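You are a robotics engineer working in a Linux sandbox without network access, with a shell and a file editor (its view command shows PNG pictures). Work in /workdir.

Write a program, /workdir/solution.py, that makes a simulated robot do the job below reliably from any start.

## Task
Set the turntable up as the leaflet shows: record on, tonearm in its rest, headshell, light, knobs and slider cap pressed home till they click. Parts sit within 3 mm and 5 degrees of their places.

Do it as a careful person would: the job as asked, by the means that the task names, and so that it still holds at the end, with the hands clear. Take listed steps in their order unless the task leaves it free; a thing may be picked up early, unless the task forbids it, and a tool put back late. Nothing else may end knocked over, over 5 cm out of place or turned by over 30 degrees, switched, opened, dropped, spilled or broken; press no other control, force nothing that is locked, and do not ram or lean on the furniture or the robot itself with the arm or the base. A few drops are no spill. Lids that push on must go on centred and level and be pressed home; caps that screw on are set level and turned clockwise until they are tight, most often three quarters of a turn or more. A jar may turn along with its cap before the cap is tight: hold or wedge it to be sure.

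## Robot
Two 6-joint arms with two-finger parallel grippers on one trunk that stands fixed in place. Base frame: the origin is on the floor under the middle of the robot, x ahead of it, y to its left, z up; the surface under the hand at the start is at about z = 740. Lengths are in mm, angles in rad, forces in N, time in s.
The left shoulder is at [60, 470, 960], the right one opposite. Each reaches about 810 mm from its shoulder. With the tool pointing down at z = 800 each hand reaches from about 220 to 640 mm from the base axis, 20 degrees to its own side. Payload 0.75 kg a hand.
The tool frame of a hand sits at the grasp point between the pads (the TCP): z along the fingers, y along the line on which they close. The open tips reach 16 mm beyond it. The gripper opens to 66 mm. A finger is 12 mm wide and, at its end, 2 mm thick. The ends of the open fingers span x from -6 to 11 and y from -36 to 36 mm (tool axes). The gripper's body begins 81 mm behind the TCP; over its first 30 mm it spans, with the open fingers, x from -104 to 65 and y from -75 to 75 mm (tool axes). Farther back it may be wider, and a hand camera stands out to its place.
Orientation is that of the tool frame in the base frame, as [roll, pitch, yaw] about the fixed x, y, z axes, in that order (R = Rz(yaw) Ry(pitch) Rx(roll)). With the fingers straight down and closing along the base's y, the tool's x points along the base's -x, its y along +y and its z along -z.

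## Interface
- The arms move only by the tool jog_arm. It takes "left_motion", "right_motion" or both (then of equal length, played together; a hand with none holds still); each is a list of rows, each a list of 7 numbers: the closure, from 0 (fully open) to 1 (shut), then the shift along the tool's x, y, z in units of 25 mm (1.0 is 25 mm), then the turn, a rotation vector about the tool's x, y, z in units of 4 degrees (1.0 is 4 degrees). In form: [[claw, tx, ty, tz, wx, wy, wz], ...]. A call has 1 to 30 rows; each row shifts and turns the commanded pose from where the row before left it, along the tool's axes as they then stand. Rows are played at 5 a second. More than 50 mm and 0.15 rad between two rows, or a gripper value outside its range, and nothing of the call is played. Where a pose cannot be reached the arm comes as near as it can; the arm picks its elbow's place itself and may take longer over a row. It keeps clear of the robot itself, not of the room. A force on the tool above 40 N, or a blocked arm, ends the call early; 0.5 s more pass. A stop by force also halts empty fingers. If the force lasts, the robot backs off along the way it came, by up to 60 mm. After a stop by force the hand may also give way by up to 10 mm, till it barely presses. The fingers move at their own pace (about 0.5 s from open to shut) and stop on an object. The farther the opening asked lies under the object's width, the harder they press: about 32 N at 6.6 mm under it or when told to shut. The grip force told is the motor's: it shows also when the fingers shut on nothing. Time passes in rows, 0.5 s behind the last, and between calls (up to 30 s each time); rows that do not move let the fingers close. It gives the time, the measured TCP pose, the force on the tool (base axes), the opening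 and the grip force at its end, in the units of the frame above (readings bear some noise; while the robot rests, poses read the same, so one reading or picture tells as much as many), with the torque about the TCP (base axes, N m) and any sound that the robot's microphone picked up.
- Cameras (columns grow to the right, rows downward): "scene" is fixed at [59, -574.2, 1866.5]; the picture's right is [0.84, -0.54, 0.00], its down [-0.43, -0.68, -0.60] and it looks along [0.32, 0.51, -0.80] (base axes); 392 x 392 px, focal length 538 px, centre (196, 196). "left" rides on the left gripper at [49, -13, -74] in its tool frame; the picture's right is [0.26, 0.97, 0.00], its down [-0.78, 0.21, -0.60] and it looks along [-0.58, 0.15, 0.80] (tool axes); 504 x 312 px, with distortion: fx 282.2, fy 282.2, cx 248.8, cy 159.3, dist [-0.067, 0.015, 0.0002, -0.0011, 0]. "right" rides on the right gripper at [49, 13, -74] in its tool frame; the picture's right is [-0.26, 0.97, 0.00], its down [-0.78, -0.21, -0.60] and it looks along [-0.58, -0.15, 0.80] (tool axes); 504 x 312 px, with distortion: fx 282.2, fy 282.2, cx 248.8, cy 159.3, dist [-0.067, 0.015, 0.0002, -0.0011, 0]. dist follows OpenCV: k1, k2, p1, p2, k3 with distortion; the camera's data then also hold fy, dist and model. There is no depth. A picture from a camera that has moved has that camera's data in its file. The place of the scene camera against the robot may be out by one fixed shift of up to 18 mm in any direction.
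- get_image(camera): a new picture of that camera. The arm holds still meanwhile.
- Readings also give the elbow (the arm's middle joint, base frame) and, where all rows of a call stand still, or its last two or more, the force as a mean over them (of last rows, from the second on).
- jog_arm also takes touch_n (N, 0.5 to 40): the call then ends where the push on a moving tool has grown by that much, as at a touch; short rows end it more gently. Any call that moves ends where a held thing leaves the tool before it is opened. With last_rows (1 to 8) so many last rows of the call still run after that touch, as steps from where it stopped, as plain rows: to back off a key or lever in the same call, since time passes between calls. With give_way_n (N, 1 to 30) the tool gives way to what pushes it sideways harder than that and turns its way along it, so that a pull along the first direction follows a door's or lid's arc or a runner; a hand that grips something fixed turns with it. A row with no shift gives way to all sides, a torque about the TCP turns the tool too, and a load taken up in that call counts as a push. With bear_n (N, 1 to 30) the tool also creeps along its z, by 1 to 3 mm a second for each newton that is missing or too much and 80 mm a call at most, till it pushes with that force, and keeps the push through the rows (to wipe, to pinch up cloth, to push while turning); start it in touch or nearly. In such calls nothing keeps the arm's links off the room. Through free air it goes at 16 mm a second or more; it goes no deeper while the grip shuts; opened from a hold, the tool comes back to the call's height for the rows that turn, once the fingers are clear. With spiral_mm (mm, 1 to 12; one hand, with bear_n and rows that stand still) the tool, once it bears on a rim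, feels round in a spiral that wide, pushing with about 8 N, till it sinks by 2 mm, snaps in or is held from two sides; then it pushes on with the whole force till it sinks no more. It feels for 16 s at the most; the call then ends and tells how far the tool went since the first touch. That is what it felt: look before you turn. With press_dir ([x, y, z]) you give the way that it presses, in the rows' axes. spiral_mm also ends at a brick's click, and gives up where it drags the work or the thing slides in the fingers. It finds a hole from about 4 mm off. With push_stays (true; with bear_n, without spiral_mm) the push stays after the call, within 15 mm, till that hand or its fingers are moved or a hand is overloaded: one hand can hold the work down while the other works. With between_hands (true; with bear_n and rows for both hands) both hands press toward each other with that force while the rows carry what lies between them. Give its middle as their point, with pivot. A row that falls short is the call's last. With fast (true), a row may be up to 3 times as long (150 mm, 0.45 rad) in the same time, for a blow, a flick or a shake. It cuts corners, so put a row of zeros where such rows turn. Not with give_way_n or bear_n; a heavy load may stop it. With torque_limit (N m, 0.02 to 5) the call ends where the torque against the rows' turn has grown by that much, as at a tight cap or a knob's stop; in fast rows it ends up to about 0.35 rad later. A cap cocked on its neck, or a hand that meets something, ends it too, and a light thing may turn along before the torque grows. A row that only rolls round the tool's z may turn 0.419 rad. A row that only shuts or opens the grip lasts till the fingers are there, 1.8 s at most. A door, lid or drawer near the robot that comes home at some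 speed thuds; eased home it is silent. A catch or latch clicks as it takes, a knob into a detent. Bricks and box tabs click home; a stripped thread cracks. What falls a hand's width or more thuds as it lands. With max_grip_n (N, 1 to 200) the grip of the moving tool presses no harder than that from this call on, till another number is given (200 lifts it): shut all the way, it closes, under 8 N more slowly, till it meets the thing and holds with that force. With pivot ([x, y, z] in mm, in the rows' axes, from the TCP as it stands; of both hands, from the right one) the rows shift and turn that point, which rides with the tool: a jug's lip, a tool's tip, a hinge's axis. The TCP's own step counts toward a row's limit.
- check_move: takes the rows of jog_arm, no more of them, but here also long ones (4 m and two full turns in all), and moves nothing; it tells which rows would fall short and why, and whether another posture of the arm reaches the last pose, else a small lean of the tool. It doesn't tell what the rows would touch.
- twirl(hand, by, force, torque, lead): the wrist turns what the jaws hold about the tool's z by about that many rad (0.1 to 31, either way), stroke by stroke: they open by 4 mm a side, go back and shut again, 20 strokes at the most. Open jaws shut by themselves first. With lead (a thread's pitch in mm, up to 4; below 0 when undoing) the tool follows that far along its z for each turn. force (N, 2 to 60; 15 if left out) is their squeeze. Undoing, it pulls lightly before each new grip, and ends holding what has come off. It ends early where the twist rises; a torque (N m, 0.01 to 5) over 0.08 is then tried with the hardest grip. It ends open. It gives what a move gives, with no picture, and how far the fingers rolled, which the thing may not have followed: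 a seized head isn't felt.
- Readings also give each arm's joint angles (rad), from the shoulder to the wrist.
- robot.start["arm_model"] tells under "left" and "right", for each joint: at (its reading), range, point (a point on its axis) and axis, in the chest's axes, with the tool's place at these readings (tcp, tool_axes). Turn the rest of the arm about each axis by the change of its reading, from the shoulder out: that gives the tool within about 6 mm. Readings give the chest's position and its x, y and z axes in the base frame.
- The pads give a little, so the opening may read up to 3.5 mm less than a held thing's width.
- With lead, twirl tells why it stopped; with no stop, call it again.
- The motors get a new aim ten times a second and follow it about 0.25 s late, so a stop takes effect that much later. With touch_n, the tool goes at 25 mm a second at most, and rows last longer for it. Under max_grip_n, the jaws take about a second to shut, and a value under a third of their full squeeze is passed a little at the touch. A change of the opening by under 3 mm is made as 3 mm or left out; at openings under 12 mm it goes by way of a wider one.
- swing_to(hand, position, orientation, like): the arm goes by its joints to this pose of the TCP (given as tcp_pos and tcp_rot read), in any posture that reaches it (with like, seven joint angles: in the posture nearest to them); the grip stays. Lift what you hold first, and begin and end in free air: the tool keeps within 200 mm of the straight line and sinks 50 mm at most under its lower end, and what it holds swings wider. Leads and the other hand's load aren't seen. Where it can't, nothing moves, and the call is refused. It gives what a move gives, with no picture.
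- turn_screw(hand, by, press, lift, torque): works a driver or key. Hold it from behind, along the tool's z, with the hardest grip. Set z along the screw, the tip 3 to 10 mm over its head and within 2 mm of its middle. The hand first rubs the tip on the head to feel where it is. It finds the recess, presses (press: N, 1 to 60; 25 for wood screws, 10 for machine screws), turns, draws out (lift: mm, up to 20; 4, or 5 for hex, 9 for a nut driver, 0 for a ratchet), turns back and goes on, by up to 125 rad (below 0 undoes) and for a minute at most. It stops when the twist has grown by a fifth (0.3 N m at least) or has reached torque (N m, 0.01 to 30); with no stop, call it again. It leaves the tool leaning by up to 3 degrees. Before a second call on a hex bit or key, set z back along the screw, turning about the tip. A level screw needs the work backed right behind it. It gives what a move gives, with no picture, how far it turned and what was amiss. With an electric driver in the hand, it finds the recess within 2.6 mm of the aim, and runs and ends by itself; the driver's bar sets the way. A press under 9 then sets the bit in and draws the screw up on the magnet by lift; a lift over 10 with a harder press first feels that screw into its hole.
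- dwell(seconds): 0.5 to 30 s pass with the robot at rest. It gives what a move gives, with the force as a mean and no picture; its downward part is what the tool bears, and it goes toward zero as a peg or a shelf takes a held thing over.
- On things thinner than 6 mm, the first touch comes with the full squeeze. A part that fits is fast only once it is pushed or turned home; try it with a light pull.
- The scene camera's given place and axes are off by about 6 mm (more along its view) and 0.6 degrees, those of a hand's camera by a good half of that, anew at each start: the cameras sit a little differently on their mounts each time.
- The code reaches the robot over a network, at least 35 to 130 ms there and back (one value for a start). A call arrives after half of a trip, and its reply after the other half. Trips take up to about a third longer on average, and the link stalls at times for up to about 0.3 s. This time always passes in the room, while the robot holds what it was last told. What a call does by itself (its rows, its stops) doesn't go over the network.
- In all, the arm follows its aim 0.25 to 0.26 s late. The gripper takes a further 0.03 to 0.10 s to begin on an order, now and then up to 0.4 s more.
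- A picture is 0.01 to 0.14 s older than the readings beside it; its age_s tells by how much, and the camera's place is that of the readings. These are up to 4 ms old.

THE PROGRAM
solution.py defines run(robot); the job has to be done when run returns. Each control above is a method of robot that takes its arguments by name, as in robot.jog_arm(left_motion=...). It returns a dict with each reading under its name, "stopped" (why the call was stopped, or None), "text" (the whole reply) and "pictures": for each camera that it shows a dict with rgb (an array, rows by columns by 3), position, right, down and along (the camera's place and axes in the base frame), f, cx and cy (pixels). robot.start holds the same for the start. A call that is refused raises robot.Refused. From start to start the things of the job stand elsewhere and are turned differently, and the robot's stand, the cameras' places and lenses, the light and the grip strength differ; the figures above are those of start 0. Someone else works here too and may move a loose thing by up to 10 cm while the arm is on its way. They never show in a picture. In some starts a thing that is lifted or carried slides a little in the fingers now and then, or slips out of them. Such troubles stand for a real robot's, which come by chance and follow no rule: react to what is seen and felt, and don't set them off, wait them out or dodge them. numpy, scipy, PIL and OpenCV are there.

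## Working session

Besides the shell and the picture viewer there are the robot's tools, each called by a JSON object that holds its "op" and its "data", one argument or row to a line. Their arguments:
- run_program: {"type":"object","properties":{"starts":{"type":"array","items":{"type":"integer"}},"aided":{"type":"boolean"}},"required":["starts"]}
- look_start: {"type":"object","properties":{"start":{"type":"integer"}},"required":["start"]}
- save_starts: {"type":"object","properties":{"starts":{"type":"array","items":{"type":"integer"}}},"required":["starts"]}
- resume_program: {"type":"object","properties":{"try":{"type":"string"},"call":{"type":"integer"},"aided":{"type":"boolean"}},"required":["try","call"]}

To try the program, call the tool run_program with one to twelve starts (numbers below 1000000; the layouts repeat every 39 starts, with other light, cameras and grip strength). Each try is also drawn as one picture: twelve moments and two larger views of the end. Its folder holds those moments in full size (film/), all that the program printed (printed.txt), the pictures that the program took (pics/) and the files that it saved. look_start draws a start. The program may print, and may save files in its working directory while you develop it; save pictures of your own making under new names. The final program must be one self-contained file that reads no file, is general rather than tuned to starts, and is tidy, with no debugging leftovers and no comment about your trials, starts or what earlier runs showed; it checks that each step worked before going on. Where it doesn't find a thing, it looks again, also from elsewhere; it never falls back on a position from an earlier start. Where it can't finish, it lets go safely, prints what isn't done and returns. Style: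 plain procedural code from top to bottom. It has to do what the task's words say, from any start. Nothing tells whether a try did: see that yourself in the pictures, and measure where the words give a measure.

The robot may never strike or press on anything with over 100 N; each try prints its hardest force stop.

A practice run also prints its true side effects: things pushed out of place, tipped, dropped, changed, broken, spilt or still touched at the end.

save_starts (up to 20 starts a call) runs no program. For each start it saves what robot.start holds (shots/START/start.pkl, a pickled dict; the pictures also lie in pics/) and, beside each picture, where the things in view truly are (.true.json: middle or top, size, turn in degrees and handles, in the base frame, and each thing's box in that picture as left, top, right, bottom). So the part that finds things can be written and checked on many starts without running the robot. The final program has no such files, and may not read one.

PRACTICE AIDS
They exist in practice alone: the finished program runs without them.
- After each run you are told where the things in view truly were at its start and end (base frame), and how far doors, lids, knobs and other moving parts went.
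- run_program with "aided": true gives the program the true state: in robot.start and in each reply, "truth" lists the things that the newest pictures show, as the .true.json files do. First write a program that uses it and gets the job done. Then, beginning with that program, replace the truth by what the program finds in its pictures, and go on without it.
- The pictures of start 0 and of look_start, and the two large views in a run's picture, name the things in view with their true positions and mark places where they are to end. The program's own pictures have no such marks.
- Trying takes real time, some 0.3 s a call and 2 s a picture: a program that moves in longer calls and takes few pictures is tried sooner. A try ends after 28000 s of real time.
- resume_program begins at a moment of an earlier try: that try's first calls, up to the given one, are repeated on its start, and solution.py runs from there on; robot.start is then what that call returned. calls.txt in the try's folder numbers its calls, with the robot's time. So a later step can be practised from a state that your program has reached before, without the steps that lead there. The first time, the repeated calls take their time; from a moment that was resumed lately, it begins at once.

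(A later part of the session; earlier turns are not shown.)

```bash
cd /workdir; cat src/90_job.py src/80_handle.py
```

```text
# ---------------------------------------------------------------- the job

def is_done(name):
    return name in JOB.seated and (name in JOB.clicked or not PARTS[name].clicks)


def note_loose(name, T):
    PLACES[name], JOB.evidence[name] = T, 0
    del JOB.seated[name]


def check_tonearm():
    """Looks from up to three sides till it sees the tonearm in its rest. Notes it as loose if it is seen elsewhere."""
    name = "headshell" if "headshell" in JOB.seated else "tonearm"
    seat, pivot, sightings = PARTS[name].seat, PARTS["tonearm"].seat, []
    for side in (0, 0.6, -0.6):
        for view in views_of([apply(PLACES["base"], (*REST, 0))[:2]], 250, (0, side, -1), DECK):
            base = sight_base(view)
            found = measure(view, name, base @ seat, base @ pivot, [0.5, 0.5, 1, 0.03, 0.01, 0.12])
            T = found.T @ inv(seat) @ pivot
            trace("over", name=name, off=off_seat(name, found.T, base), turn=angle_between(base @ pivot, T))
            if found.good and angle_between(base @ pivot, T) < 4:
                return
            if found.good:
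                sightings.append((found.support, T))
    if sightings:
        note_loose("tonearm", max(sightings, key=lambda sighting: sighting[0])[1])


def sight_weight():
    """Measures from above where the counterweight sits on its stub. Tells whether it was plainly seen."""
    name, seat = "counterweight", PARTS["counterweight"].seat
    for view in views_of([apply(PLACES["base"], seat[:3, 3])[:2]], 200, height=DECK + 30):
        base = sight_base(view)
        found = measure(view, name, base @ seat, base @ seat, [0.5, 0.5, 3, 0.02, 0.02, 0.02])
        trace("over", name=name, off=off_seat(name, found.T, base))
        if found.support > 0.7:
            JOB.seated[name] = shift(0, off_seat(name, found.T, base)[1], 0) @ seat
            return True
    return False


def check_weight():
    """Sees to the counterweight, which creeps when the base slides. The base is slid again if it is out of reach."""
    fine = sight_weight() and abs(weight_error()) < 1.6 or nudge_weight() or abs(weight_error()) < 2
    room = None if fine else plan_room("counterweight", np.inf)
    if room:
        tow(*room)
    else:
        JOB.weight_in_doubt = False


def attempt(action, name, leg, stance):
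    """Does something with a part. Unless that gets through, the tool's turn in the stance is noted as a poor one."""
    JOB.failed_turns.append(stance.tool[:3, :3])
    action(name, leg)
    JOB.failed_turns.pop()


def sits_as_planned(leg):
    arm, planned = ARMS[leg.hand], leg.start.hold
    return not arm.mishaps and norm((arm.hold - planned)[:3, 3]) < 3 and angle_between(arm.hold, planned) < 4


def carry_on(name):
    """Makes room for a part if it needs that, or else takes it on the next leg of its way."""
    hand, (cost, legs) = holder(name), plan_legs(name)
    awkward = not legs or not hand and cost > AWKWARD_COST - 2 * JOB.setbacks[name]
    room = plan_room(name, cost) if awkward else None
    if room:
        tow(*room)
    elif legs:
        leg = legs[0]
        park(OTHER[leg.hand])
        if not hand:
            attempt(pick_up, name, leg, leg.start)
        if hand or sits_as_planned(leg):
            attempt(set_down if not leg.end.seat else lay_disc if name in DISCS else seat_part, name, leg, leg.end)
    elif hand:
        put_aside(hand)
    else:
        forget(name)
        raise Setback(f"there is no way to bring the {name} to its place")


def has_unknown_ends(name):
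    """Whether a part may lie the other way round from how it is noted."""
    toppled = name in JOB.handled and (name == "adapter" or "knob" in name)
    return (toppled or name in ("cap", "light")) and name not in JOB.ends_known


def take_a_step(name):
    """Does the next thing that brings a part nearer to its place."""
    for hand, arm in ARMS.items():
        if arm.held not in (None, name):
            put_aside(hand)
    if name in JOB.seated:
        press_from_above(name)
        if name not in JOB.clicked:
            note_loose(name, PLACES[name])
            raise Setback(f"the {name} didn't click")
        JOB.seated[name] = PARTS[name].seat
        note_base(PLACES["base"])
    elif name not in PLACES and not holder(name):
        JOB.evidence = {thing: min(evidence, 40) * (thing not in PARTS) for thing, evidence in JOB.evidence.items()}
        look_for(name)
    elif name in PLACES and has_unknown_ends(name):
        tell_ends_apart(name)
    else:
        carry_on(name)


def regroup(setback):
    """Takes the hands out of close quarters and finds out what they still hold."""
    for hand, arm in sorted(ARMS.items(), key=lambda item: not item[1].held):
        lift_off(hand)
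        arm.mishaps += 1 + (abs(arm.width - arm.grip) > 3)
        name = arm.held
        if name and arm.width < EMPTY_WIDTH:
            note_release(hand)
            set_opening(hand, 12)
            forget(name)
        elif name and not sight_held(take_picture(hand), hand) and name not in DISCS and arm.mishaps > 1:
            put_aside(hand)
            forget(name)
    if isinstance(setback, Missing) and str(setback) == "base":
        before = PLACES["base"][:3, 3]
        for hand in ARMS:
            park(hand)
        look_for_base(before)
        JOB.false_alarms += norm(PLACES["base"][:3, 3] - before) < 3
    elif isinstance(setback, Missing):
        forget(str(setback))
    elif JOB.part and PARTS[JOB.part].host == "tonearm" and JOB.setbacks[JOB.part] % 3 == 2:
        check_tonearm()


def next_part():
    return next((name for name in PARTS if not is_done(name)), None)


def assemble():
    """Works on the first part that isn't done, tries again after each setback, and looks the whole over at the end."""
    steps, setback = Counter(), None
    while steps[JOB.part] < 40 and JOB.setbacks[JOB.part] < 9:
        steps[JOB.part] += 1
        try:
            if setback:
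                pending, setback = setback, None
                regroup(pending)
            if JOB.weight_in_doubt and is_done(JOB.part) and is_done("counterweight"):
                check_weight()
                continue
            if JOB.part != next_part():
                JOB.part, JOB.failed_turns, JOB.false_alarms = next_part(), [], 0
                trace("part")
            if JOB.part:
                take_a_step(JOB.part)
                continue
            check_tonearm()
            if not next_part():
                check_weight()
                return
        except Setback as trouble:
            trace("SETBACK", why=repr(trouble))
            setback = trouble
            JOB.setbacks[JOB.part] += 1
    raise Setback(f"no headway with the {JOB.part or 'last check'} ({setback})")


def stand_clear():
    """Puts down what the hands still hold and takes them away."""
    for hand, arm in ARMS.items():
        with suppress(Setback):
            lift_off(hand)
            if arm.held:
                put_aside(hand)
        with suppress(Setback):
            park(hand)


def run(robot):
    wake_up(robot)
    SHAPES.update(bystander_shapes(), base=base_shape(), hand=hand_shape())
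    describe_parts()
    try:
        get_bearings()
        assemble()
    except Exception as trouble:
        trace("crash", why=trouble)
        print("Stopped:", trouble)
    stand_clear()
    undone = [name for name in PARTS if not is_done(name) or name == "counterweight" and abs(weight_error()) > 3]
    print("Not done: " + ", ".join(undone) if undone else "The turntable is set up.")
# ---------------------------------------------------------------- picking up and putting down

def check_hold(hand):
    """Makes sure that the part is still between the fingers. Gives a picture, and whether that shows how it sits."""
    if ARMS[hand].width < EMPTY_WIDTH:
        raise Setback(f"the {ARMS[hand].held} has left the fingers")
    view = take_picture(hand)
    return view, sight_held(view, hand)


def reach_for(leg):
    """Takes an open hand to just short of the start of a leg, and gives its picture from there."""
    park(OTHER[leg.hand])
    if leg.start.opening < ARMS[leg.hand].width:
        set_opening(leg.hand, leg.start.opening)
    go_to(leg.hand, leg.start.tool @ shift(0, 0, -STANDOFF), leg.start.back)
    set_opening(leg.hand, leg.start.opening)
    return take_picture(leg.hand)


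def is_cornered(leg):
    """Whether fingers that met a part askew have it by its corners, instead of having turned it."""
    return leg.start.askew and ARMS[leg.hand].width + PAD_GIVE > leg.width + 2


def take_hold(name, leg):
    """Shuts the fingers on a thing at its noted place. Gives how it then sits in the hand."""
    hand, arm, stance = leg.hand, ARMS[leg.hand], leg.start
    T = PLACES[name] @ inv(stance.pose) @ stance.tool
    if norm(T[:3, 3] - stance.tool[:3, 3]) > 12 or angle_between(T, stance.tool) > 15:
        raise Setback(f"the {name} has been moved")
    arm.retreat = T @ shift(0, 0, -STANDOFF)
    glide(hand, T @ shift(0, 0, -16), pace=8)
    settle(hand, T @ shift(0, 0, -16), TIP, 1.8, T[:3, 2])
    glide(hand, T, pace=5)
    if gap_between(tool_pose(hand), T, TIP)[:3] @ T[:3, 2] > 5:
        raise Setback(f"the fingers met something on the way to the {name}")
    settle(hand, T, TIP, 1.3)
    trace("settled", miss=gap_between(tool_pose(hand), T, TIP))
    set_opening(hand, 0)
    trace("shut", width=arm.width, wanted=leg.width, miss=gap_between(tool_pose(hand), T, TIP))
    if arm.width < EMPTY_WIDTH or not -4.5 < arm.width + PAD_GIVE - leg.width < (12 if stance.askew else 4.5):
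        set_opening(hand, stance.opening)
        raise Setback(f"the fingers didn't shut on the {name} as they should")
    return inv(tool_pose(hand)) @ (PLACES[name] if is_cornered(leg) else T @ stance.hold)


def pick_up(name, leg):
    hand, arm, view = leg.hand, ARMS[leg.hand], reach_for(leg)
    PLACES[name] = leg.start.pose
    sight_lying(view, name)
    arm.hold = take_hold(name, leg)
    arm.held, arm.grip, arm.retreat = name, arm.width, moved(tool_pose(hand), leg.start.leave)
    forget(name)
    JOB.handled.add(name)
    arm.mishaps = 2 if is_cornered(leg) else 0
    withdraw(hand)
    check_hold(hand)


def ease_off(hand):
    """Takes away the push that a hand has built up."""
    arm = ARMS[hand]
    play(hand, np.linspace(arm.aim, aim_for(hand, arm.q, 0), 5)[1:])


def note_release(hand):
    """Notes that what a hand holds now lies where the hand has it."""
    arm = ARMS[hand]
    JOB.ends_known.add(arm.held)
    PLACES[arm.held], JOB.evidence[arm.held], arm.held = tool_pose(hand) @ arm.hold, 0, None


def back_away(hand, opening):
    """Opens the fingers and draws them back."""
    set_opening(hand, opening)
    ARMS[hand].retreat = tool_pose(hand) @ shift(0, 0, -STANDOFF)
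    withdraw(hand)


def let_go(hand, opening):
    ease_off(hand)
    note_release(hand)
    back_away(hand, opening)


def lower_onto_table(hand, T, opening):
    ARMS[hand].retreat = tool_pose(hand)
    glide(hand, moved(T, 4 * UP), pace=6)
    glide(hand, moved(T, -1.5 * UP), pace=3, free=False)
    trace("down", miss=gap_between(tool_pose(hand), T, TIP))
    let_go(hand, opening)


def set_down(name, leg):
    """Stands a part on the table, to take it anew."""
    hand, stance = leg.hand, leg.end
    go_to(hand, moved(stance.tool, stance.leave), stance.away)
    check_hold(hand)
    lower_onto_table(hand, stance.pose @ inv(ARMS[hand].hold), stance.opening)
    sight_lying(take_picture(hand), name)


def put_aside(hand):
    """Puts what a hand holds down on a free spot, whichever way up."""
    arm = ARMS[hand]
    with suppress(Setback):
        park(OTHER[hand])
    points = np.vstack([apply(arm.hold, SHAPES[arm.held]["points"]), finger_shape(arm.width + 12)["points"]])
    radius = SHAPES[arm.held]["radius"]
    spots = free_spots(arm.held, np.vstack([circle_points(0.4 * radius, 0), circle_points(radius, 0)]))
    middle = apply(arm.hold, SHAPES[arm.held]["middle"])
    poses = np.array([pose(R, spot - R @ middle * [1, 1, 0] + (32 - (points @ R[2]).min()) * UP)
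                      for spot in spots for R in downward_turns(hand, spot)]).reshape(-1, 4, 4)
    T = go_to_best(hand, poses, 5 * poses[:, 2, 2] + 5 * np.abs(poses[:, 2, 1]), 15)
    if T is None:
        raise Setback(f"there is no room to put the {arm.held} down")
    lower_onto_table(hand, moved(T, -29 * UP), arm.width + 12)


def drag(hand, end):
    """Takes the tool and the thing that it has hold of to the end pose, pulling harder for as long as it lags."""
    arm, start, scale = ARMS[hand], tool_pose(hand), np.repeat([1, 80], 3)
    whole, force, done = gap_between(start, end) * scale, 0, 0
    step = 6 / norm(whole)
    for _ in range(30):
        q = exact_joints(hand, between(start, end, min(done + step, 1)), arm.q)
        pull = force * (unit(whole[:3]) + 0.3 * UP) @ jacobian(hand, q, TIP)[:3]
        aim = aim_for(hand, q, np.tanh((q - arm.q) / 0.002)) + COMPLIANCE * pull
        if joint_room(hand, q) < 0 or play(hand, np.linspace(arm.aim, aim, 3)[1:], rest=2):
            break
        before, done = done, gap_between(start, tool_pose(hand)) * scale @ whole / (whole @ whole)
        force += 2.5 * (done - before < step / 3)
        trace("tow", done=100 * done, n=force, miss=gap_between(tool_pose(hand), between(start, end, done)), force=arm.force)
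        if done > 1 - step / 2 or force > 30:
            break


def tow(thing, goal, leg):
    """Takes hold of the base or the rack and slides it to the goal."""
    hand, view = leg.hand, reach_for(leg)
    if thing == "base":
        sight_base(view)
    else:
        with suppress(Missing):
            sight_lying(view, thing)
    before, hold = PLACES[thing], take_hold(thing, leg)
    drag(hand, goal @ inv(leg.start.pose) @ tool_pose(hand))
    ease_off(hand)
    T = tool_pose(hand) @ hold
    note_slid(thing, pose(rz(heading(T[:3, 0])), [*T[:2, 3], TABLE]))
    back_away(hand, leg.start.opening)
    if thing == "base":
        JOB.weight_in_doubt = "counterweight" in JOB.seated
        add_stand(PLACES["base"])
        calibrate()
        look_for_base(PLACES["base"][:3, 3])
    way = (PLACES[thing] - before)[:3, 3]
    trace("towed", thing=thing, wanted=(goal - before)[:3, 3], way=way, turn=wrap(heading(PLACES[thing][:3, 0]) - heading(before[:3, 0])))
    if norm(way) < 5 and angle_between(PLACES[thing], before) < 5:
        raise Setback(f"the {thing} didn't slide")
    JOB.towed[thing] = JOB.towed.get(thing, 0) + way


# ---------------------------------------------------------------- seating the parts

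def seat_frame(view, name, base):
    """The base as seen in a picture, shifted by as much as the part that takes the named one sits off its place."""
    host = PARTS[name].host
    if host not in JOB.seated:
        return base
    nominal, T = PARTS[host].seat, base @ JOB.seated[host]
    doubt, tilt = (0.7, 0.004) if PARTS[host].round else (0.4, 0.025)
    found = measure(view, host, T, T @ shift(0, 0, 8), [doubt, doubt, 0.4, tilt, tilt, 0.012], tries=600)
    actual = inv(base) @ found.T if found.good else JOB.seated[host]
    trace("host", change=step_of(inv(nominal) @ actual))
    return base @ (shift(actual[:3, 3] - nominal[:3, 3]) if PARTS[host].round else actual @ inv(nominal))


def come_close(hand, entry, way, nose, hover):
    """Comes up to the entry in steps that all go the same way, so that no joint has to turn back at the end."""
    ARMS[hand].retreat = moved(entry, -way * max(hover + 4, (entry - tool_pose(hand))[:3, 3] @ way))
    for left in (0.5 * hover, 0):
        glide(hand, moved(entry, -way * left), pace=4)
    settle(hand, entry, nose, 0.7, way, tries=10)
    trace("close", miss=gap_between(tool_pose(hand), entry, nose))


def wiggle(hand, T, nose, way, radius):
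    """Bears lightly on a rim at T while the nose twists and rubs across the hole, each time in a new direction."""
    q, steps = exact_joints(hand, T, ARMS[hand].q), np.arange(29)
    J = jacobian(hand, q, nose)
    spots = radius * np.sin(steps * np.pi / 4)[:, None] * np.c_[np.cos(0.14 * steps), np.sin(0.14 * steps)]
    moves = np.c_[spots @ np.linalg.svd(way[None])[2][1:], np.outer(0.012 * radius * np.sin(steps * np.pi / 7), way)]
    path = q + moves @ np.linalg.pinv(J).T
    aims = aim_for(hand, path[1:], np.tanh(np.diff(path, axis=0) / 0.0007))
    play(hand, aims + COMPLIANCE * (4 * way @ J[:3]), rest=2)


def push_in(hand, T, nose, way, slack):
    """Slides a part onto its seat at T, a few mm at a time, till no more than the slack is left."""
    def left():
        return gap_between(tool_pose(hand), T, nose)[:3] @ way

    radii = [1.6, 2.2, 3, 4, 5][:2 if JOB.part == "light" and not ARMS[hand].mishaps else 5]
    while left() > slack and JOB.part not in JOB.clicked:
        goal = max(left() - 6, 0)
        glide(hand, moved(T, -way * goal), pace=3, free=False)
        if left() > max(goal + 2.5, slack):
            trace("stuck", goal=goal, left=left(), miss=gap_between(tool_pose(hand), moved(T, -way * left()), nose))
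            if not radii:
                raise Setback("the part doesn't go in")
            if left() < 5:
                slack = 5
            wiggle(hand, moved(T, -way * left()), nose, way, radii.pop(0))
    trace("in", left=left(), miss=gap_between(tool_pose(hand), T, nose))


def press(hand, T, point, way, most, lean=np.zeros(3)):
    """Pushes harder step by step, keeping the point in line with T, till something clicks or gives way."""
    arm = ARMS[hand]
    for _ in range(round(most / 2.5)):
        J, gap = jacobian(hand, arm.q, point), gap_between(tool_pose(hand), T, point)
        left = gap[:3] @ way
        if JOB.part in JOB.clicked or left < -4:
            break
        gap[:3] -= left * way
        step = COMPLIANCE * (2.5 * (way + lean) @ J[:3]) + 0.6 * np.linalg.pinv(J) @ gap
        if play(hand, arm.aim + np.outer([0.5, 1], step), rest=3):
            break
    trace("press", n=2.5 * _ + 2.5, left=gap_between(tool_pose(hand), T, point)[:3] @ way, miss=gap_between(tool_pose(hand), T, point), force=arm.force)


def bear_down(hand, tops, prices, force):
    """Presses with the shut fingertips on the best of some points of the base's frame.

    Gives how far above that point they end, or None if no point is in reach.
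    """
    set_opening(hand, 0)
    base, turns = PLACES["base"], downward_turns(hand, apply(PLACES["base"], tops[0]))
    poses = np.array([pose(R, top + 12 * UP - R @ TIP) for top in apply(base, tops) for R in turns])
    costs = np.repeat(prices, len(turns)) + 8 * poses[:, 2, 2] + 4 * np.abs(poses[:, 2, 1])
    over = go_to_best(hand, poses, costs, 6)
    if over is None:
        return None
    T = moved(sight_base(take_picture(hand)) @ inv(base) @ over, -12 * UP)
    come_close(hand, moved(T, 4 * UP), -UP, TIP, 8)
    glide(hand, moved(T, -UP), pace=3, free=False)
    press(hand, T, TIP, -UP, force)
    return gap_between(T, tool_pose(hand), TIP)[2]


def lift_off(hand):
    if ARMS[hand].retreat is not None:
        ease_off(hand)
        withdraw(hand)


def press_from_above(name):
    """Presses a part on its seat with the shut fingertips, till it clicks or bears the full push at its home height."""
    top = apply(JOB.seated[name], (0, 0, SHAPES[name]["points"][:, 2].max()))
    for hand in nearer_first(PLACES[name][:3, 3]):
        park(OTHER[hand])
        height = bear_down(hand, [top], [0], 32.5)
        if height is not None:
            lift_off(hand)
            if abs(height + off_seat(name, JOB.seated[name], np.eye(4))[2]) < 3:
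                JOB.clicked.add(name)
            return
    raise Setback(f"no hand reaches the top of the {name}")


def trim_weight(hand, T, way):
    """Slides the counterweight along its stub till the camera sees it at its place."""
    for _ in range(8):
        view = check_hold(hand)[0]
        base = seat_frame(view, "counterweight", sight_base(view))
        left = ((base @ PARTS["counterweight"].seat)[:3, 3] - (tool_pose(hand) @ ARMS[hand].hold)[:3, 3]) @ way
        trace("trim", left=left)
        if abs(left) < 0.9:
            break
        goal = moved(T, way * ((tool_pose(hand)[:3, 3] - T[:3, 3]) @ way + left))
        settle(hand, goal, apply(ARMS[hand].hold, (0, 0, 0)), 0.7, tries=5, free=False)


def plug_headshell(hand, T, nose, way):
    """Presses the headshell home while the other hand keeps the base from sliding."""
    other = OTHER[hand]
    bear_down(other, BRACE_SPOTS, np.abs(BRACE_SPOTS[:, 0] - PIVOT[0]) / 60, 17.5)
    press(hand, T, nose, way, 27.5, lean=-0.25 * UP)
    ease_off(hand)
    lift_off(other)
    if "headshell" not in JOB.clicked:
        raise Setback("the headshell didn't click")


def sight_seated(view, name):
    """Checks a part that has been let go on its seat, and notes it as a piece of the turntable."""
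    base, part = sight_base(view), PARTS[name]
    found = measure(view, name, PLACES[name], shift(PLACES[name][:3, 3]), [2, 2, 2, 0.04, 0.04, 0.04])
    off, turn = off_seat(name, found.T, base), heading((inv(base @ part.seat) @ found.T)[:3, 0])
    line = unit((found.T - view["T"])[:3, 3]) @ base[:3, :3]
    trace("result", off=off, tilt=np.degrees(np.arccos(min(1, abs((base @ part.seat)[:3, 2] @ found.T[:3, 2])))))
    if found.count > 25 and found.support < 0.45:
        raise Missing(name)
    if norm(off - 0.6 * (off @ line) * line) > (12 if part.clicks else 4.5) or name == "tonearm" and abs(turn) > 5:
        PLACES[name] = found.T
        raise Setback(f"the {name} is off its place")
    slides = name == "counterweight" or part.clicks and name not in JOB.clicked
    JOB.evidence.pop(name)
    JOB.seated[name] = moved(part.seat, slides * (off @ part.way) * part.way) @ pose(rz(turn))
    note_base(PLACES["base"])


def weight_error():
    """How far along its stub the counterweight sits from its place."""
    return off_seat("counterweight", JOB.seated["counterweight"], np.eye(4))[1]


def nudge_weight():
    """Slides the counterweight along its stub till a close look shows it in place. Tells whether it is in reach."""
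    name, part = "counterweight", PARTS["counterweight"]
    stop = make_stop(name, part.holds, seat_poses(name), np.zeros(3))
    leg = next(iter(best_route(name, [stop, stop], part.widths, part.costs)[1]), None)
    if not leg:
        return False
    hand, seat = leg.hand, inv(PLACES["base"]) @ leg.start.pose
    view = reach_for(leg)
    for tries_left in (3, 2, 1, 0):
        base = sight_base(view)
        found = measure(view, name, base @ part.seat, shift((base @ part.seat)[:3, 3]), [2.5, 2.5, 2, 0.03, 0.03, 0.03])
        if found.count > 25 and found.support < 0.45:
            raise Missing(name)
        error = off_seat(name, found.T, base)[1] if found.good else 0
        trace("nudge", error=error)
        JOB.seated[name] = shift(0, error, 0) @ part.seat
        if abs(error) < 1.4 or not tries_left:
            return True
        PLACES[name] = base @ shift(0, error, 0) @ seat
        take_hold(name, leg)
        with suppress(Setback):
            settle(hand, moved(tool_pose(hand), -error * base[:3, 1]), TIP, 0.5, free=False)
        ease_off(hand)
        back_away(hand, leg.start.opening)
        view = take_picture(hand)


def confirm_base(views):
    """The base's pose from the first picture that plainly shows it. If none does, it has to be looked for anew."""
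    for view in views:
        base = sight_base(view)
        if view["shows_base"]:
            return base
    if not JOB.false_alarms:
        trace("base unconfirmed")
        raise Missing("base")
    return PLACES["base"]


def views_of_base(hand):
    """A picture by the given hand, and then pictures of the base's two halves by an empty one."""
    yield take_picture(hand)
    ARMS[hand].retreat = tool_pose(hand)
    yield from views_of(apply(PLACES["base"], [(110, 0, 0), (-110, 0, 0)])[:, :2], 320)


def watch_from_aside(hand, name):
    """Brings the other camera up to look across a hand's sight line, if that is needed. Tells whether it is there."""
    arm, tool = ARMS[hand], tool_pose(hand)
    target, across = apply(tool @ arm.hold, PARTS[name].nose), tool[:3, 1]
    squint = tool[:3, :3] @ ry(SIGHT_SLANT)[:, 2] @ PLACES["base"][:3, :3] @ PARTS[name].way
    across = across * np.sign(across @ (target - SHOULDERS[OTHER[hand]]))
    arm.retreat = tool
    return (abs(squint) < 0.55 or arm.mishaps > 0) and watch(OTHER[hand], target, 230, across - UP)


def sight_at_seat(hand, name, aside):
    """Measures how a part sits in the hand, and gives the frame of its seat."""
    side_view = take_picture(OTHER[hand]) if aside else None
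    side_base = sight_base(side_view) if aside else None
    view, seen = check_hold(hand)
    base = sight_base(view)
    if not (aside and sight_from_aside(side_view, hand, side_base @ inv(base) @ tool_pose(hand)) or seen):
        raise Setback(f"the {name} isn't in the fingers as it should be")
    return seat_frame(view, name, base)


def seat_part(name, leg):
    hand, arm, stance, part = leg.hand, ARMS[leg.hand], leg.end, PARTS[name]
    seat, hover = inv(PLACES["base"]) @ stance.pose, inv(PLACES["base"]) @ moved(stance.tool, stance.leave)
    go_to(hand, PLACES["base"] @ hover @ shift(0, 0, -25), stance.away)
    glide(hand, confirm_base(views_of_base(hand)) @ hover, pace=8)
    aside = watch_from_aside(hand, name)
    base = sight_at_seat(hand, name, aside)
    T, way, nose = base @ seat @ inv(arm.hold), base[:3, :3] @ part.way, apply(arm.hold, part.nose)
    come_close(hand, moved(T, -way * (part.engaged + 1.5)), way, nose, min(part.hover, 12) - 1.5)
    push_in(hand, T, nose, way, min(part.engaged - 3.5, 7.5) if part.clicks else 2.5)
    if name == "counterweight":
        trim_weight(hand, T, way)
    elif name == "headshell" and name not in JOB.clicked:
        plug_headshell(hand, T, nose, way)
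    else:
        press(hand, T, nose, way, 27.5 if part.clicks else 5)
    ease_off(hand)
    if part.clicks and name not in JOB.clicked:
        base = sight_at_seat(hand, name, aside)
        if norm(np.cross(gap_between(tool_pose(hand) @ arm.hold, base @ seat, part.nose)[:3], way)) > 3:
            raise Setback(f"the {name} went in beside its place")
    note_release(hand)
    back_away(hand, stance.opening)
    sight_seated(take_picture(hand), name)
    if name == "counterweight" and abs(weight_error()) > 1.6:
        nudge_weight()


def lay_disc(name, leg):
    """Lowers a disc over the spindle, guided by the other hand's camera."""
    hand, arm, stance, part = leg.hand, ARMS[leg.hand], leg.end, PARTS[name]
    watcher, middle = OTHER[hand], apply(inv(PLACES["base"]) @ stance.pose, (0, 0, 1))

    def look(sizes):
        view = take_picture(watcher)
        base = seat_frame(view, name, confirm_base([view]))
        found = measure(view, name, tool_pose(hand) @ arm.hold, tool_pose(hand) @ shift(0, 0, 85), sizes)
        if not found.good:
            found = measure(view, name, tool_pose(hand) @ arm.hold, tool_pose(hand), [5, 1, 5, 0.06, 0.25, 0.06], 8000)
        trace("disc", change=step_of(inv(tool_pose(hand)) @ found.T @ inv(arm.hold)), off=(inv(base @ part.seat) @ found.T)[:3, 3])
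        if not found.good:
            raise Setback(f"the {name} isn't in the fingers as it should be")
        arm.hold = inv(tool_pose(hand)) @ found.T
        hole = apply(arm.hold, (0, 0, 1))
        return moved(stance.tool, apply(base, middle) - apply(stance.tool, hole)), hole

    go_to(hand, moved(stance.tool, stance.leave + 25 * UP), stance.away)
    glide(hand, moved(stance.tool, stance.leave), pace=8)
    check_hold(hand)
    arm.retreat = tool_pose(hand)
    if not watch(watcher, apply(PLACES["base"], (-30, 5, DECK + 40)), 270):
        raise Setback("the spindle can't be watched")
    T, hole = look([4, 2, 4, 0.04, 0.01, 0.04])
    come_close(hand, moved(T, UP * (part.engaged + 1.5)), -UP, hole, 10)
    T, hole = look([1, 1, 1, 0.01, 0.01, 0.01])
    settle(hand, moved(T, UP * (part.engaged + 1.5)), hole, 0.6, UP, tries=10)
    push_in(hand, T, hole, -UP, 3.5)
    let_go(hand, 14)
    PLACES[name] = PLACES["base"] @ part.seat
    sight_seated(take_picture(watcher), name)
```

```bash
cd /workdir; cat src/55_travel.py src/50_move.py
```

```text
# ---------------------------------------------------------------- keeping clear of things

def clearance(centres, radii, skip=(), table=True):
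    """For each set of spheres, the least gap to the table, the robot's trunk and the things on the table."""
    x, y, z = np.moveaxis(centres, -1, 0)
    trunk = np.minimum(np.hypot(np.maximum(x - TRUNK_FRONT, 0), np.maximum(np.abs(y) - 350, 0)),
                       np.hypot(np.maximum(x - STAND_FRONT, 0), np.maximum(z - STAND_TOP, 0)))
    gaps = np.minimum(z - TABLE * table - radii, 5 * (trunk - radii))
    radii = np.broadcast_to(radii, gaps.shape)
    for name, T in PLACES.items():
        if name not in skip:
            form, local = SHAPES[name], apply(inv(T), centres)
            near = norm(local - form["middle"]) - radii < form["radius"] + 30
            local, sizes, least = local[near], radii[near], gaps[near]
            for s in form["solids"] if len(local) else ():
                close = norm(local - s["middle"]) - sizes < s["radius"] + 30
                least[close] = np.minimum(least[close], distance_to(s, local[close]) - sizes[close])
            gaps[near] = least
    return np.minimum(gaps.min(-1), 30)


def hand_clearance(hand, poses, width, skip=()):
    spheres = hand_spheres(hand, width)
    return clearance(spheres[:, :3] @ np.swapaxes(poses[:, :3, :3], 1, 2) + poses[:, None, :3, 3], spheres[:, 3], skip)


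def forearm_centres(frames):
    return frames[:, 2, None, :3, 3] + frames[:, 2, None, :3, 2] * np.arange(0, 300, 50)[:, None]


def arm_spheres(hand, q):
    """The centres and radii of spheres round the forearm, the hand and what it holds."""
    arm, frames = ARMS[hand], link_frames(hand, q)
    spheres = hand_spheres(hand, arm.width)
    if arm.held:
        points = SHAPES[arm.held]["points"]
        points = points[np.unique(np.round(points / 12), axis=0, return_index=True)[1]]
        spheres = np.vstack([spheres, np.c_[apply(arm.hold, points), np.zeros(len(points))]])
    centres = spheres[:, :3] @ np.swapaxes(frames[:, 6, :3, :3], 1, 2) + frames[:, 6, None, :3, 3]
    return np.concatenate([centres, forearm_centres(frames)], 1), np.r_[spheres[:, 3], np.full(6, FOREARM_RADIUS)]


def arm_clearance(hand, q):
    """The least gap round an arm for each set of joint readings, the other arm included."""
    centres, radii = arm_spheres(hand, q)
    others, sizes = arm_spheres(OTHER[hand], ARMS[OTHER[hand]].q[None])
    telling = (sizes > 15) | (np.arange(len(sizes)) % 11 == 0)
    others, sizes = others[0, telling], sizes[telling]
    apart = (norm(centres[:, ::3, None] - others) - radii[::3, None] - sizes).min((1, 2)) - 15
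    return np.minimum(clearance(centres, radii), apart)


def swing_is_clear(hand, a, b, ends):
    """Whether a swing keeps its distance. Near the given ends (pose, gap) of the way it may pass closer."""
    path = np.linspace(a, b, int(np.abs(b - a).max() / 0.04) + 3)
    poses, wanted = tool_pose(hand, path), np.full(len(path), 22.0)
    for end, gap in ends:
        away = norm(((poses - end)[:, :3] * [25, 25, 25, 1]).reshape(len(path), -1))
        wanted = np.minimum(wanted, gap - 2 + 0.25 * away)
    return all((arm_clearance(hand, path[k::4]) > wanted[k::4]).all() for k in (2, 0, 1, 3) if k < len(path))


def raised(hand, q):
    """Postures above the given one, the lowest first."""
    T = tool_pose(hand, q)
    for size in (0.12, 0.25, 0.45, 0.7):
        yield from (q + size * np.array([0, -1, elbow, 0, 0, 0]) for elbow in (0.5, 0, 1))
        yield from (exact_joints(hand, moved(T, size * np.array([ahead, 0, 400])), q) for ahead in (0, 200))


def find_way(hand, goal):
    """Joint readings to swing through on the way to the goal, or None."""
    start = ARMS[hand].q
    pair = np.array([start, goal])
    ends = list(zip(tool_pose(hand, pair), arm_clearance(hand, pair)))
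    known = {}

    def is_usable(q):
        return q is goal or q is start or joint_room(hand, q) > 0.03 and q[2] > ELBOW_CROOK + LEAST_BEND + 0.05

    def is_clear(a, b):
        key = a.tobytes(), b.tobytes()
        if key not in known:
            known[key] = is_usable(a) and is_usable(b) and swing_is_clear(hand, a, b, ends)
        return known[key]

    if is_clear(start, goal):
        return [goal]
    firsts, middles, lasts = (list(raised(hand, q)) for q in (start, pair.mean(0), goal))
    ways = [[q] for trio in zip(middles, lasts, firsts) for q in trio]
    firsts = list(islice((q for q in firsts[::-1] if is_clear(start, q)), 6))[::-1] + [start]
    lasts = list(islice((q for q in lasts[::-1] if is_clear(q, goal)), 6))[::-1]
    ways += [list(two) for two in product(firsts, lasts)]
    rng = np.random.default_rng(len(JOB.failed_turns))
    ways += [[firsts[rng.integers(len(firsts))], middles[10] + rng.normal(0, 0.4, 6), lasts[rng.integers(len(lasts))]]
             for _ in range(60 * bool(lasts))]
    for way in ways:
        stops = [start, *way, goal]
        if all(is_clear(a, b) for a, b in zip(stops, stops[1:])):
            return stops[1:]
    return None


def parking_joints(hand):
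    """A posture high up and to the side, with the hand turned about as it is now."""
    q = ARMS[hand].q
    return np.array([-0.1, -0.55, 1.75, 0, 1.45, np.clip(q[5], -2.6, 2.6)])


def travel(hand, goal):
    """Takes an arm to the joint readings, round the things on the table. The other arm makes room if it has to."""
    way = find_way(hand, goal)
    other = OTHER[hand]
    if way is None and ARMS[other].retreat is None and norm(ARMS[other].q - parking_joints(other)) > 0.2:
        for q in find_way(other, parking_joints(other)) or []:
            swing(other, q)
        way = find_way(hand, goal)
    if way is None:
        raise Setback("no clear way for the arm")
    for q in way:
        swing(hand, q)


def go_to(hand, T, like):
    travel(hand, exact_joints(hand, T, like))
    play(hand, [], rest=3)


def park(hand):
    if norm(ARMS[hand].q - parking_joints(hand)) > 0.2:
        travel(hand, parking_joints(hand))


def tool_turn(azimuth, tilt, spin):
    """A tool that leans from straight down toward the azimuth. With no spin its camera is on the near side."""
    return rz(azimuth) @ ry(180 - tilt) @ rz(spin)


def go_to_best(hand, poses, costs, gap):
    """Takes the tool to the cheapest pose that is in reach and has the gap round it. Gives that pose, or None."""
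    q = np.vstack([rough_joints(hand, poses, side) for side in (1, -1)])
    costs = np.tile(costs, 2) + 0.15 * np.abs(q - ARMS[hand].q).sum(1) + 0.3 * np.abs(q[:, 3])
    order = np.argsort(costs)
    order = order[joint_room(hand, q[order]) > 0.1][:400]
    free = (k for k in order if arm_clearance(hand, q[k][None])[0] > gap)
    for k in islice(free, 8):
        with suppress(Setback):
            go_to(hand, poses[k % len(poses)], q[k])
            return poses[k % len(poses)]
    return None


def go_to_view(hand, target, distance, turns, costs):
    """Takes the camera to the cheapest free view of the target, with one of the given turns of the tool."""
    spot = apply(camera_pose(hand), distance * VIEW_AIM)
    return go_to_best(hand, np.array([pose(R, target - R @ spot) for R in turns]), costs, 20) is not None


def downward_turns(hand, target):
    """Turns of the tool with which a hand may work at a point."""
    azimuth = heading(target - SHOULDERS[hand])
    return np.array([tool_turn(azimuth + a, tilt, spin)
                     for a, tilt, spin in product(range(-40, 41, 20), range(0, 61, 10), range(0, 360, 30))])


def nearer_first(point):
    return sorted(ARMS, key=lambda hand: -point[1] * SHOULDERS[hand][1])


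def watch(hand, target, distance, line=-UP):
    """Takes an empty hand's camera to a view of the target that is as nearly along the line as can be."""
    turns = downward_turns(hand, target)
    costs = 4 * norm(turns @ camera_pose(hand)[:3, :3] @ VIEW_AIM - unit(line))
    there = go_to_view(hand, target, distance, turns, costs)
    if there and hand_clearance(hand, tool_pose(hand)[None], FULL_OPENING)[0] > 10:
        set_opening(hand, FULL_OPENING)
    return there


# ---------------------------------------------------------------- moving the arms

def read_pose(reply, hand):
    return pose(Rotation.from_euler("xyz", reply[hand + "_tcp_rot"]).as_matrix(), reply[hand + "_tcp_pos"])


def listen(reply):
    """Notes when the part that is being fitted has clicked home."""
    if "snap" in str(reply.get("heard")):
        JOB.clicked.add(JOB.part)
    return reply


def take_readings(reply):
    """Notes a reply. The joint readings are coarse, so they are fused with the finer pose reading."""
    for hand, arm in ARMS.items():
        q = np.delete(reply[hand + "_joint angles"], 2)
        J, weights = jacobian(hand, q), np.repeat([1 / 0.1 ** 2, 1 / 0.001 ** 2], 3)
        miss = gap_between(tool_pose(hand, q, true=False), read_pose(reply, hand))
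        arm.q = q + np.linalg.solve((J.T * weights) @ J + np.eye(6) / 0.00055 ** 2, (J.T * weights) @ miss)
        arm.width = reply[hand + "_gripper_width"]
    return listen(reply)


def play(hand, aims, rest=3):
    """Sends the arm through joint aims, one row each, and lets it come to rest. Tells why it was stopped, if it was."""
    arm = ARMS[hand]
    poses = tool_pose(hand, np.array([arm.aim, *aims]), true=False)
    steps = [step_of(inv(a) @ b) / ROW_UNITS for a, b in zip(poses, poses[1:])] + rest * [np.zeros(6)]
    rows = [[float(arm.claw), *step.tolist()] for step in steps]
    for first in range(0, len(rows), 30):
        try:
            reply = take_readings(JOB.robot.jog_arm(**{hand + "_motion": rows[first:first + 30]}))
        except JOB.robot.Refused as refusal:
            reply = dict(stopped=str(refusal))
        if reply["stopped"]:
            break
    if reply["stopped"]:
        arm.aim, arm.aim_is_sure = arm.q - sag(hand, arm.q), False
    elif len(aims):
        arm.aim = aims[-1]
    return reply["stopped"]


def aim_for(hand, q, way):
    """The aim that brings the joints to q when they go the given way: it leads them by their sag and friction."""
    return q - sag(hand, q) - ARMS[hand].bias + FRICTION * way


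def learn_bias(hand, before, way):
    """Notes what sag and friction leave unexplained in the joints that have just moved the way they were driven."""
    arm = ARMS[hand]
    slipped = ((arm.q - before) * way > 0.002) & arm.aim_is_sure
    arm.bias = np.clip(arm.bias + 0.55 * slipped * (aim_for(hand, arm.q, way) - arm.aim), -0.03, 0.03)


def glide(hand, T, pace=12, rest=3, free=True):
    """Moves the tool straight to T at about pace mm a row. If it is free of any touch, the joints' bias is learnt."""
    arm = ARMS[hand]
    start, path = tool_pose(hand), [arm.q]
    gap = gap_between(start, T)
    count = int(max(norm(gap[:3]) / pace, norm(gap[3:]) / 0.07)) + 1
    for share in np.arange(1, count + 1) / count:
        path.append(exact_joints(hand, between(start, T, share), path[-1]))
    path = np.array(path)
    if joint_room(hand, path[-1]) < -0.1 or norm(gap_between(tool_pose(hand, path[-1]), T)[:3]) > 4:
        raise Setback("a pose is out of reach")
    ways = np.tanh(np.diff(path, axis=0) * count / 0.0015)
    if play(hand, aim_for(hand, path[1:], ways), rest):
        raise Setback("the hand was stopped")
    if free:
        learn_bias(hand, path[0], ways[-1])


def settle(hand, T, point, within, axis=np.zeros(3), tries=6, free=True):
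    """Nudges the tool till the given point of it lies where T has it. Small misses along the axis don't count."""
    arm, miss, in_vain = ARMS[hand], np.inf, 0
    for tried in range(tries):
        gap = gap_between(tool_pose(hand), T, point)
        gap[:3] -= axis * np.clip(gap[:3] @ axis, -1, 1)
        in_vain, miss = in_vain + norm(gap[:3]) * (norm(gap[:3]) > max(0.85 * miss, 2)), norm(gap[:3])
        if miss < within * max(1, 2 * tried / tries) and norm(gap[3:]) < 0.02 or free and in_vain > 7:
            return
        J = jacobian(hand, arm.q, point) * np.repeat([1, 40], 3)[:, None]
        damping = np.diag([15, 15, 15, 90, 90, 20]) ** 2
        step = 0.8 * np.linalg.solve(J.T @ J + damping, J.T @ (gap * np.repeat([1, 40], 3)))
        way, before = np.sign(step) * (np.abs(step) * norm(J.T) > 0.2), arm.q
        aim = aim_for(hand, arm.q + step, 0.85 * way)
        aim = np.where(way * (aim - arm.aim) < np.abs(step), arm.aim + step * np.abs(way), aim)
        if play(hand, [aim], rest=2):
            raise Setback("the hand was stopped")
        if free:
            learn_bias(hand, before, way)


def swing(hand, q, halvings=3):
    """Moves the arm by its joints to the readings q, in stretches that each keep close to a straight line."""
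    arm = ARMS[hand]
    arm.retreat = None
    aim = np.clip(aim_for(hand, q, np.tanh((q - arm.q) / 0.05)), *arm.limits.T)
    path = tool_pose(hand, np.linspace(arm.aim, aim, 9), true=False)
    at = path[:, :3, 3]
    curved = norm(at - np.linspace(at[0], at[-1], 9)).max() > 110 or at[:, 2].min() < at[[0, -1], 2].min() - 30
    if halvings and curved:
        middles = arm.q + np.outer([0.5, 0.4, 0.6, 0.3, 0.7, 0.2, 0.8], q - arm.q)
        swing(hand, middles[np.minimum(np.abs(middles[:, 4]), 0.3).argmax()], halvings - 1)
        swing(hand, q, halvings - 1)
        return
    try:
        stopped = take_readings(JOB.robot.swing_to(
            hand=hand, position=at[-1].tolist(), like=np.insert(aim, 2, 0).tolist(),
            orientation=Rotation.from_matrix(path[-1, :3, :3]).as_euler("xyz").tolist()))["stopped"]
    except JOB.robot.Refused:
        trace("swing refused", q=arm.q, to=q, why=__import__("sys").exc_info()[1])
        stopped = play(hand, np.linspace(arm.aim, aim, int(np.abs(aim - arm.aim).sum() / 0.06) + 2)[1:])
    arm.aim, arm.aim_is_sure = aim, not stopped and np.abs(arm.q - q).max() < 0.25
    if not arm.aim_is_sure:
        arm.aim = arm.q - sag(hand, arm.q)
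        raise Setback("a swing went astray")


def withdraw(hand):
    """Takes a hand back out of close quarters, by the way that was noted for it."""
    arm = ARMS[hand]
    if arm.retreat is not None:
        T, arm.retreat = arm.retreat, None
        glide(hand, T, pace=6, free=False)


def set_opening(hand, width):
    claw = float(np.clip(1 - width / FULL_OPENING, 0, 1))
    if claw != ARMS[hand].claw:
        ARMS[hand].claw = claw
        play(hand, [], rest=3)


def take_picture(hand):
    """A picture of a hand's camera, with the camera's true place."""
    return make_view(hand, listen(JOB.robot.get_image(camera=hand))["pictures"][hand])


def make_view(hand, picture):
    arm = ARMS[hand]
    rgb = np.asarray(picture["rgb"])
    return dict(hand=hand, q=arm.q, width=arm.width, rgb=rgb, image=rgb.astype(np.float32), f=picture["f"],
                fy=picture.get("fy", picture["f"]), cx=picture["cx"] - 0.5, cy=picture["cy"] - 0.5,
                dist=np.array(picture.get("dist", np.zeros(5)), float), T=tool_pose(hand) @ camera_pose(hand),
                shows_base=False)


def wake_up(robot):
    """Sets up what is known about the arms from the start's readings."""
    JOB.robot, JOB.sightings, JOB.stands, JOB.seated, JOB.part, JOB.handled = robot, [], [], {}, None, set()
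    JOB.clicked, JOB.ends_known, JOB.last_seen, JOB.failed_turns, JOB.towed = set(), set(), {}, [], {}
    JOB.setbacks, JOB.false_alarms, JOB.weight_in_doubt, JOB.sloped_view = Counter(), 0, False, None
    JOB.evidence, JOB.bare_table, JOB.table_colour = {}, np.zeros((0, 2)), 140 * TABLE_TINT
    for notes in (PLACES, STOWAGE, THINGS):
        notes.clear()
    for hand in SHOULDERS:
        picture = robot.start["pictures"][hand]
        eye = pose(squared_up(np.c_[picture["right"], picture["down"], picture["along"]]), picture["position"])
        ARMS[hand] = SimpleNamespace(
            limits=np.delete(robot.start["arm_model"][hand]["range"], 2, 0), errors=np.zeros((8, 6)),
            error_poses=[np.eye(4)] * 8, camera=inv(read_pose(robot.start, hand)) @ eye,
            claw=0.0, bias=np.zeros(6), aim_is_sure=False, held=None, hold=None, grip=0, retreat=None, mishaps=0)
    take_readings(robot.start)
    for hand, arm in ARMS.items():
        arm.aim = arm.q - sag(hand, arm.q)
```

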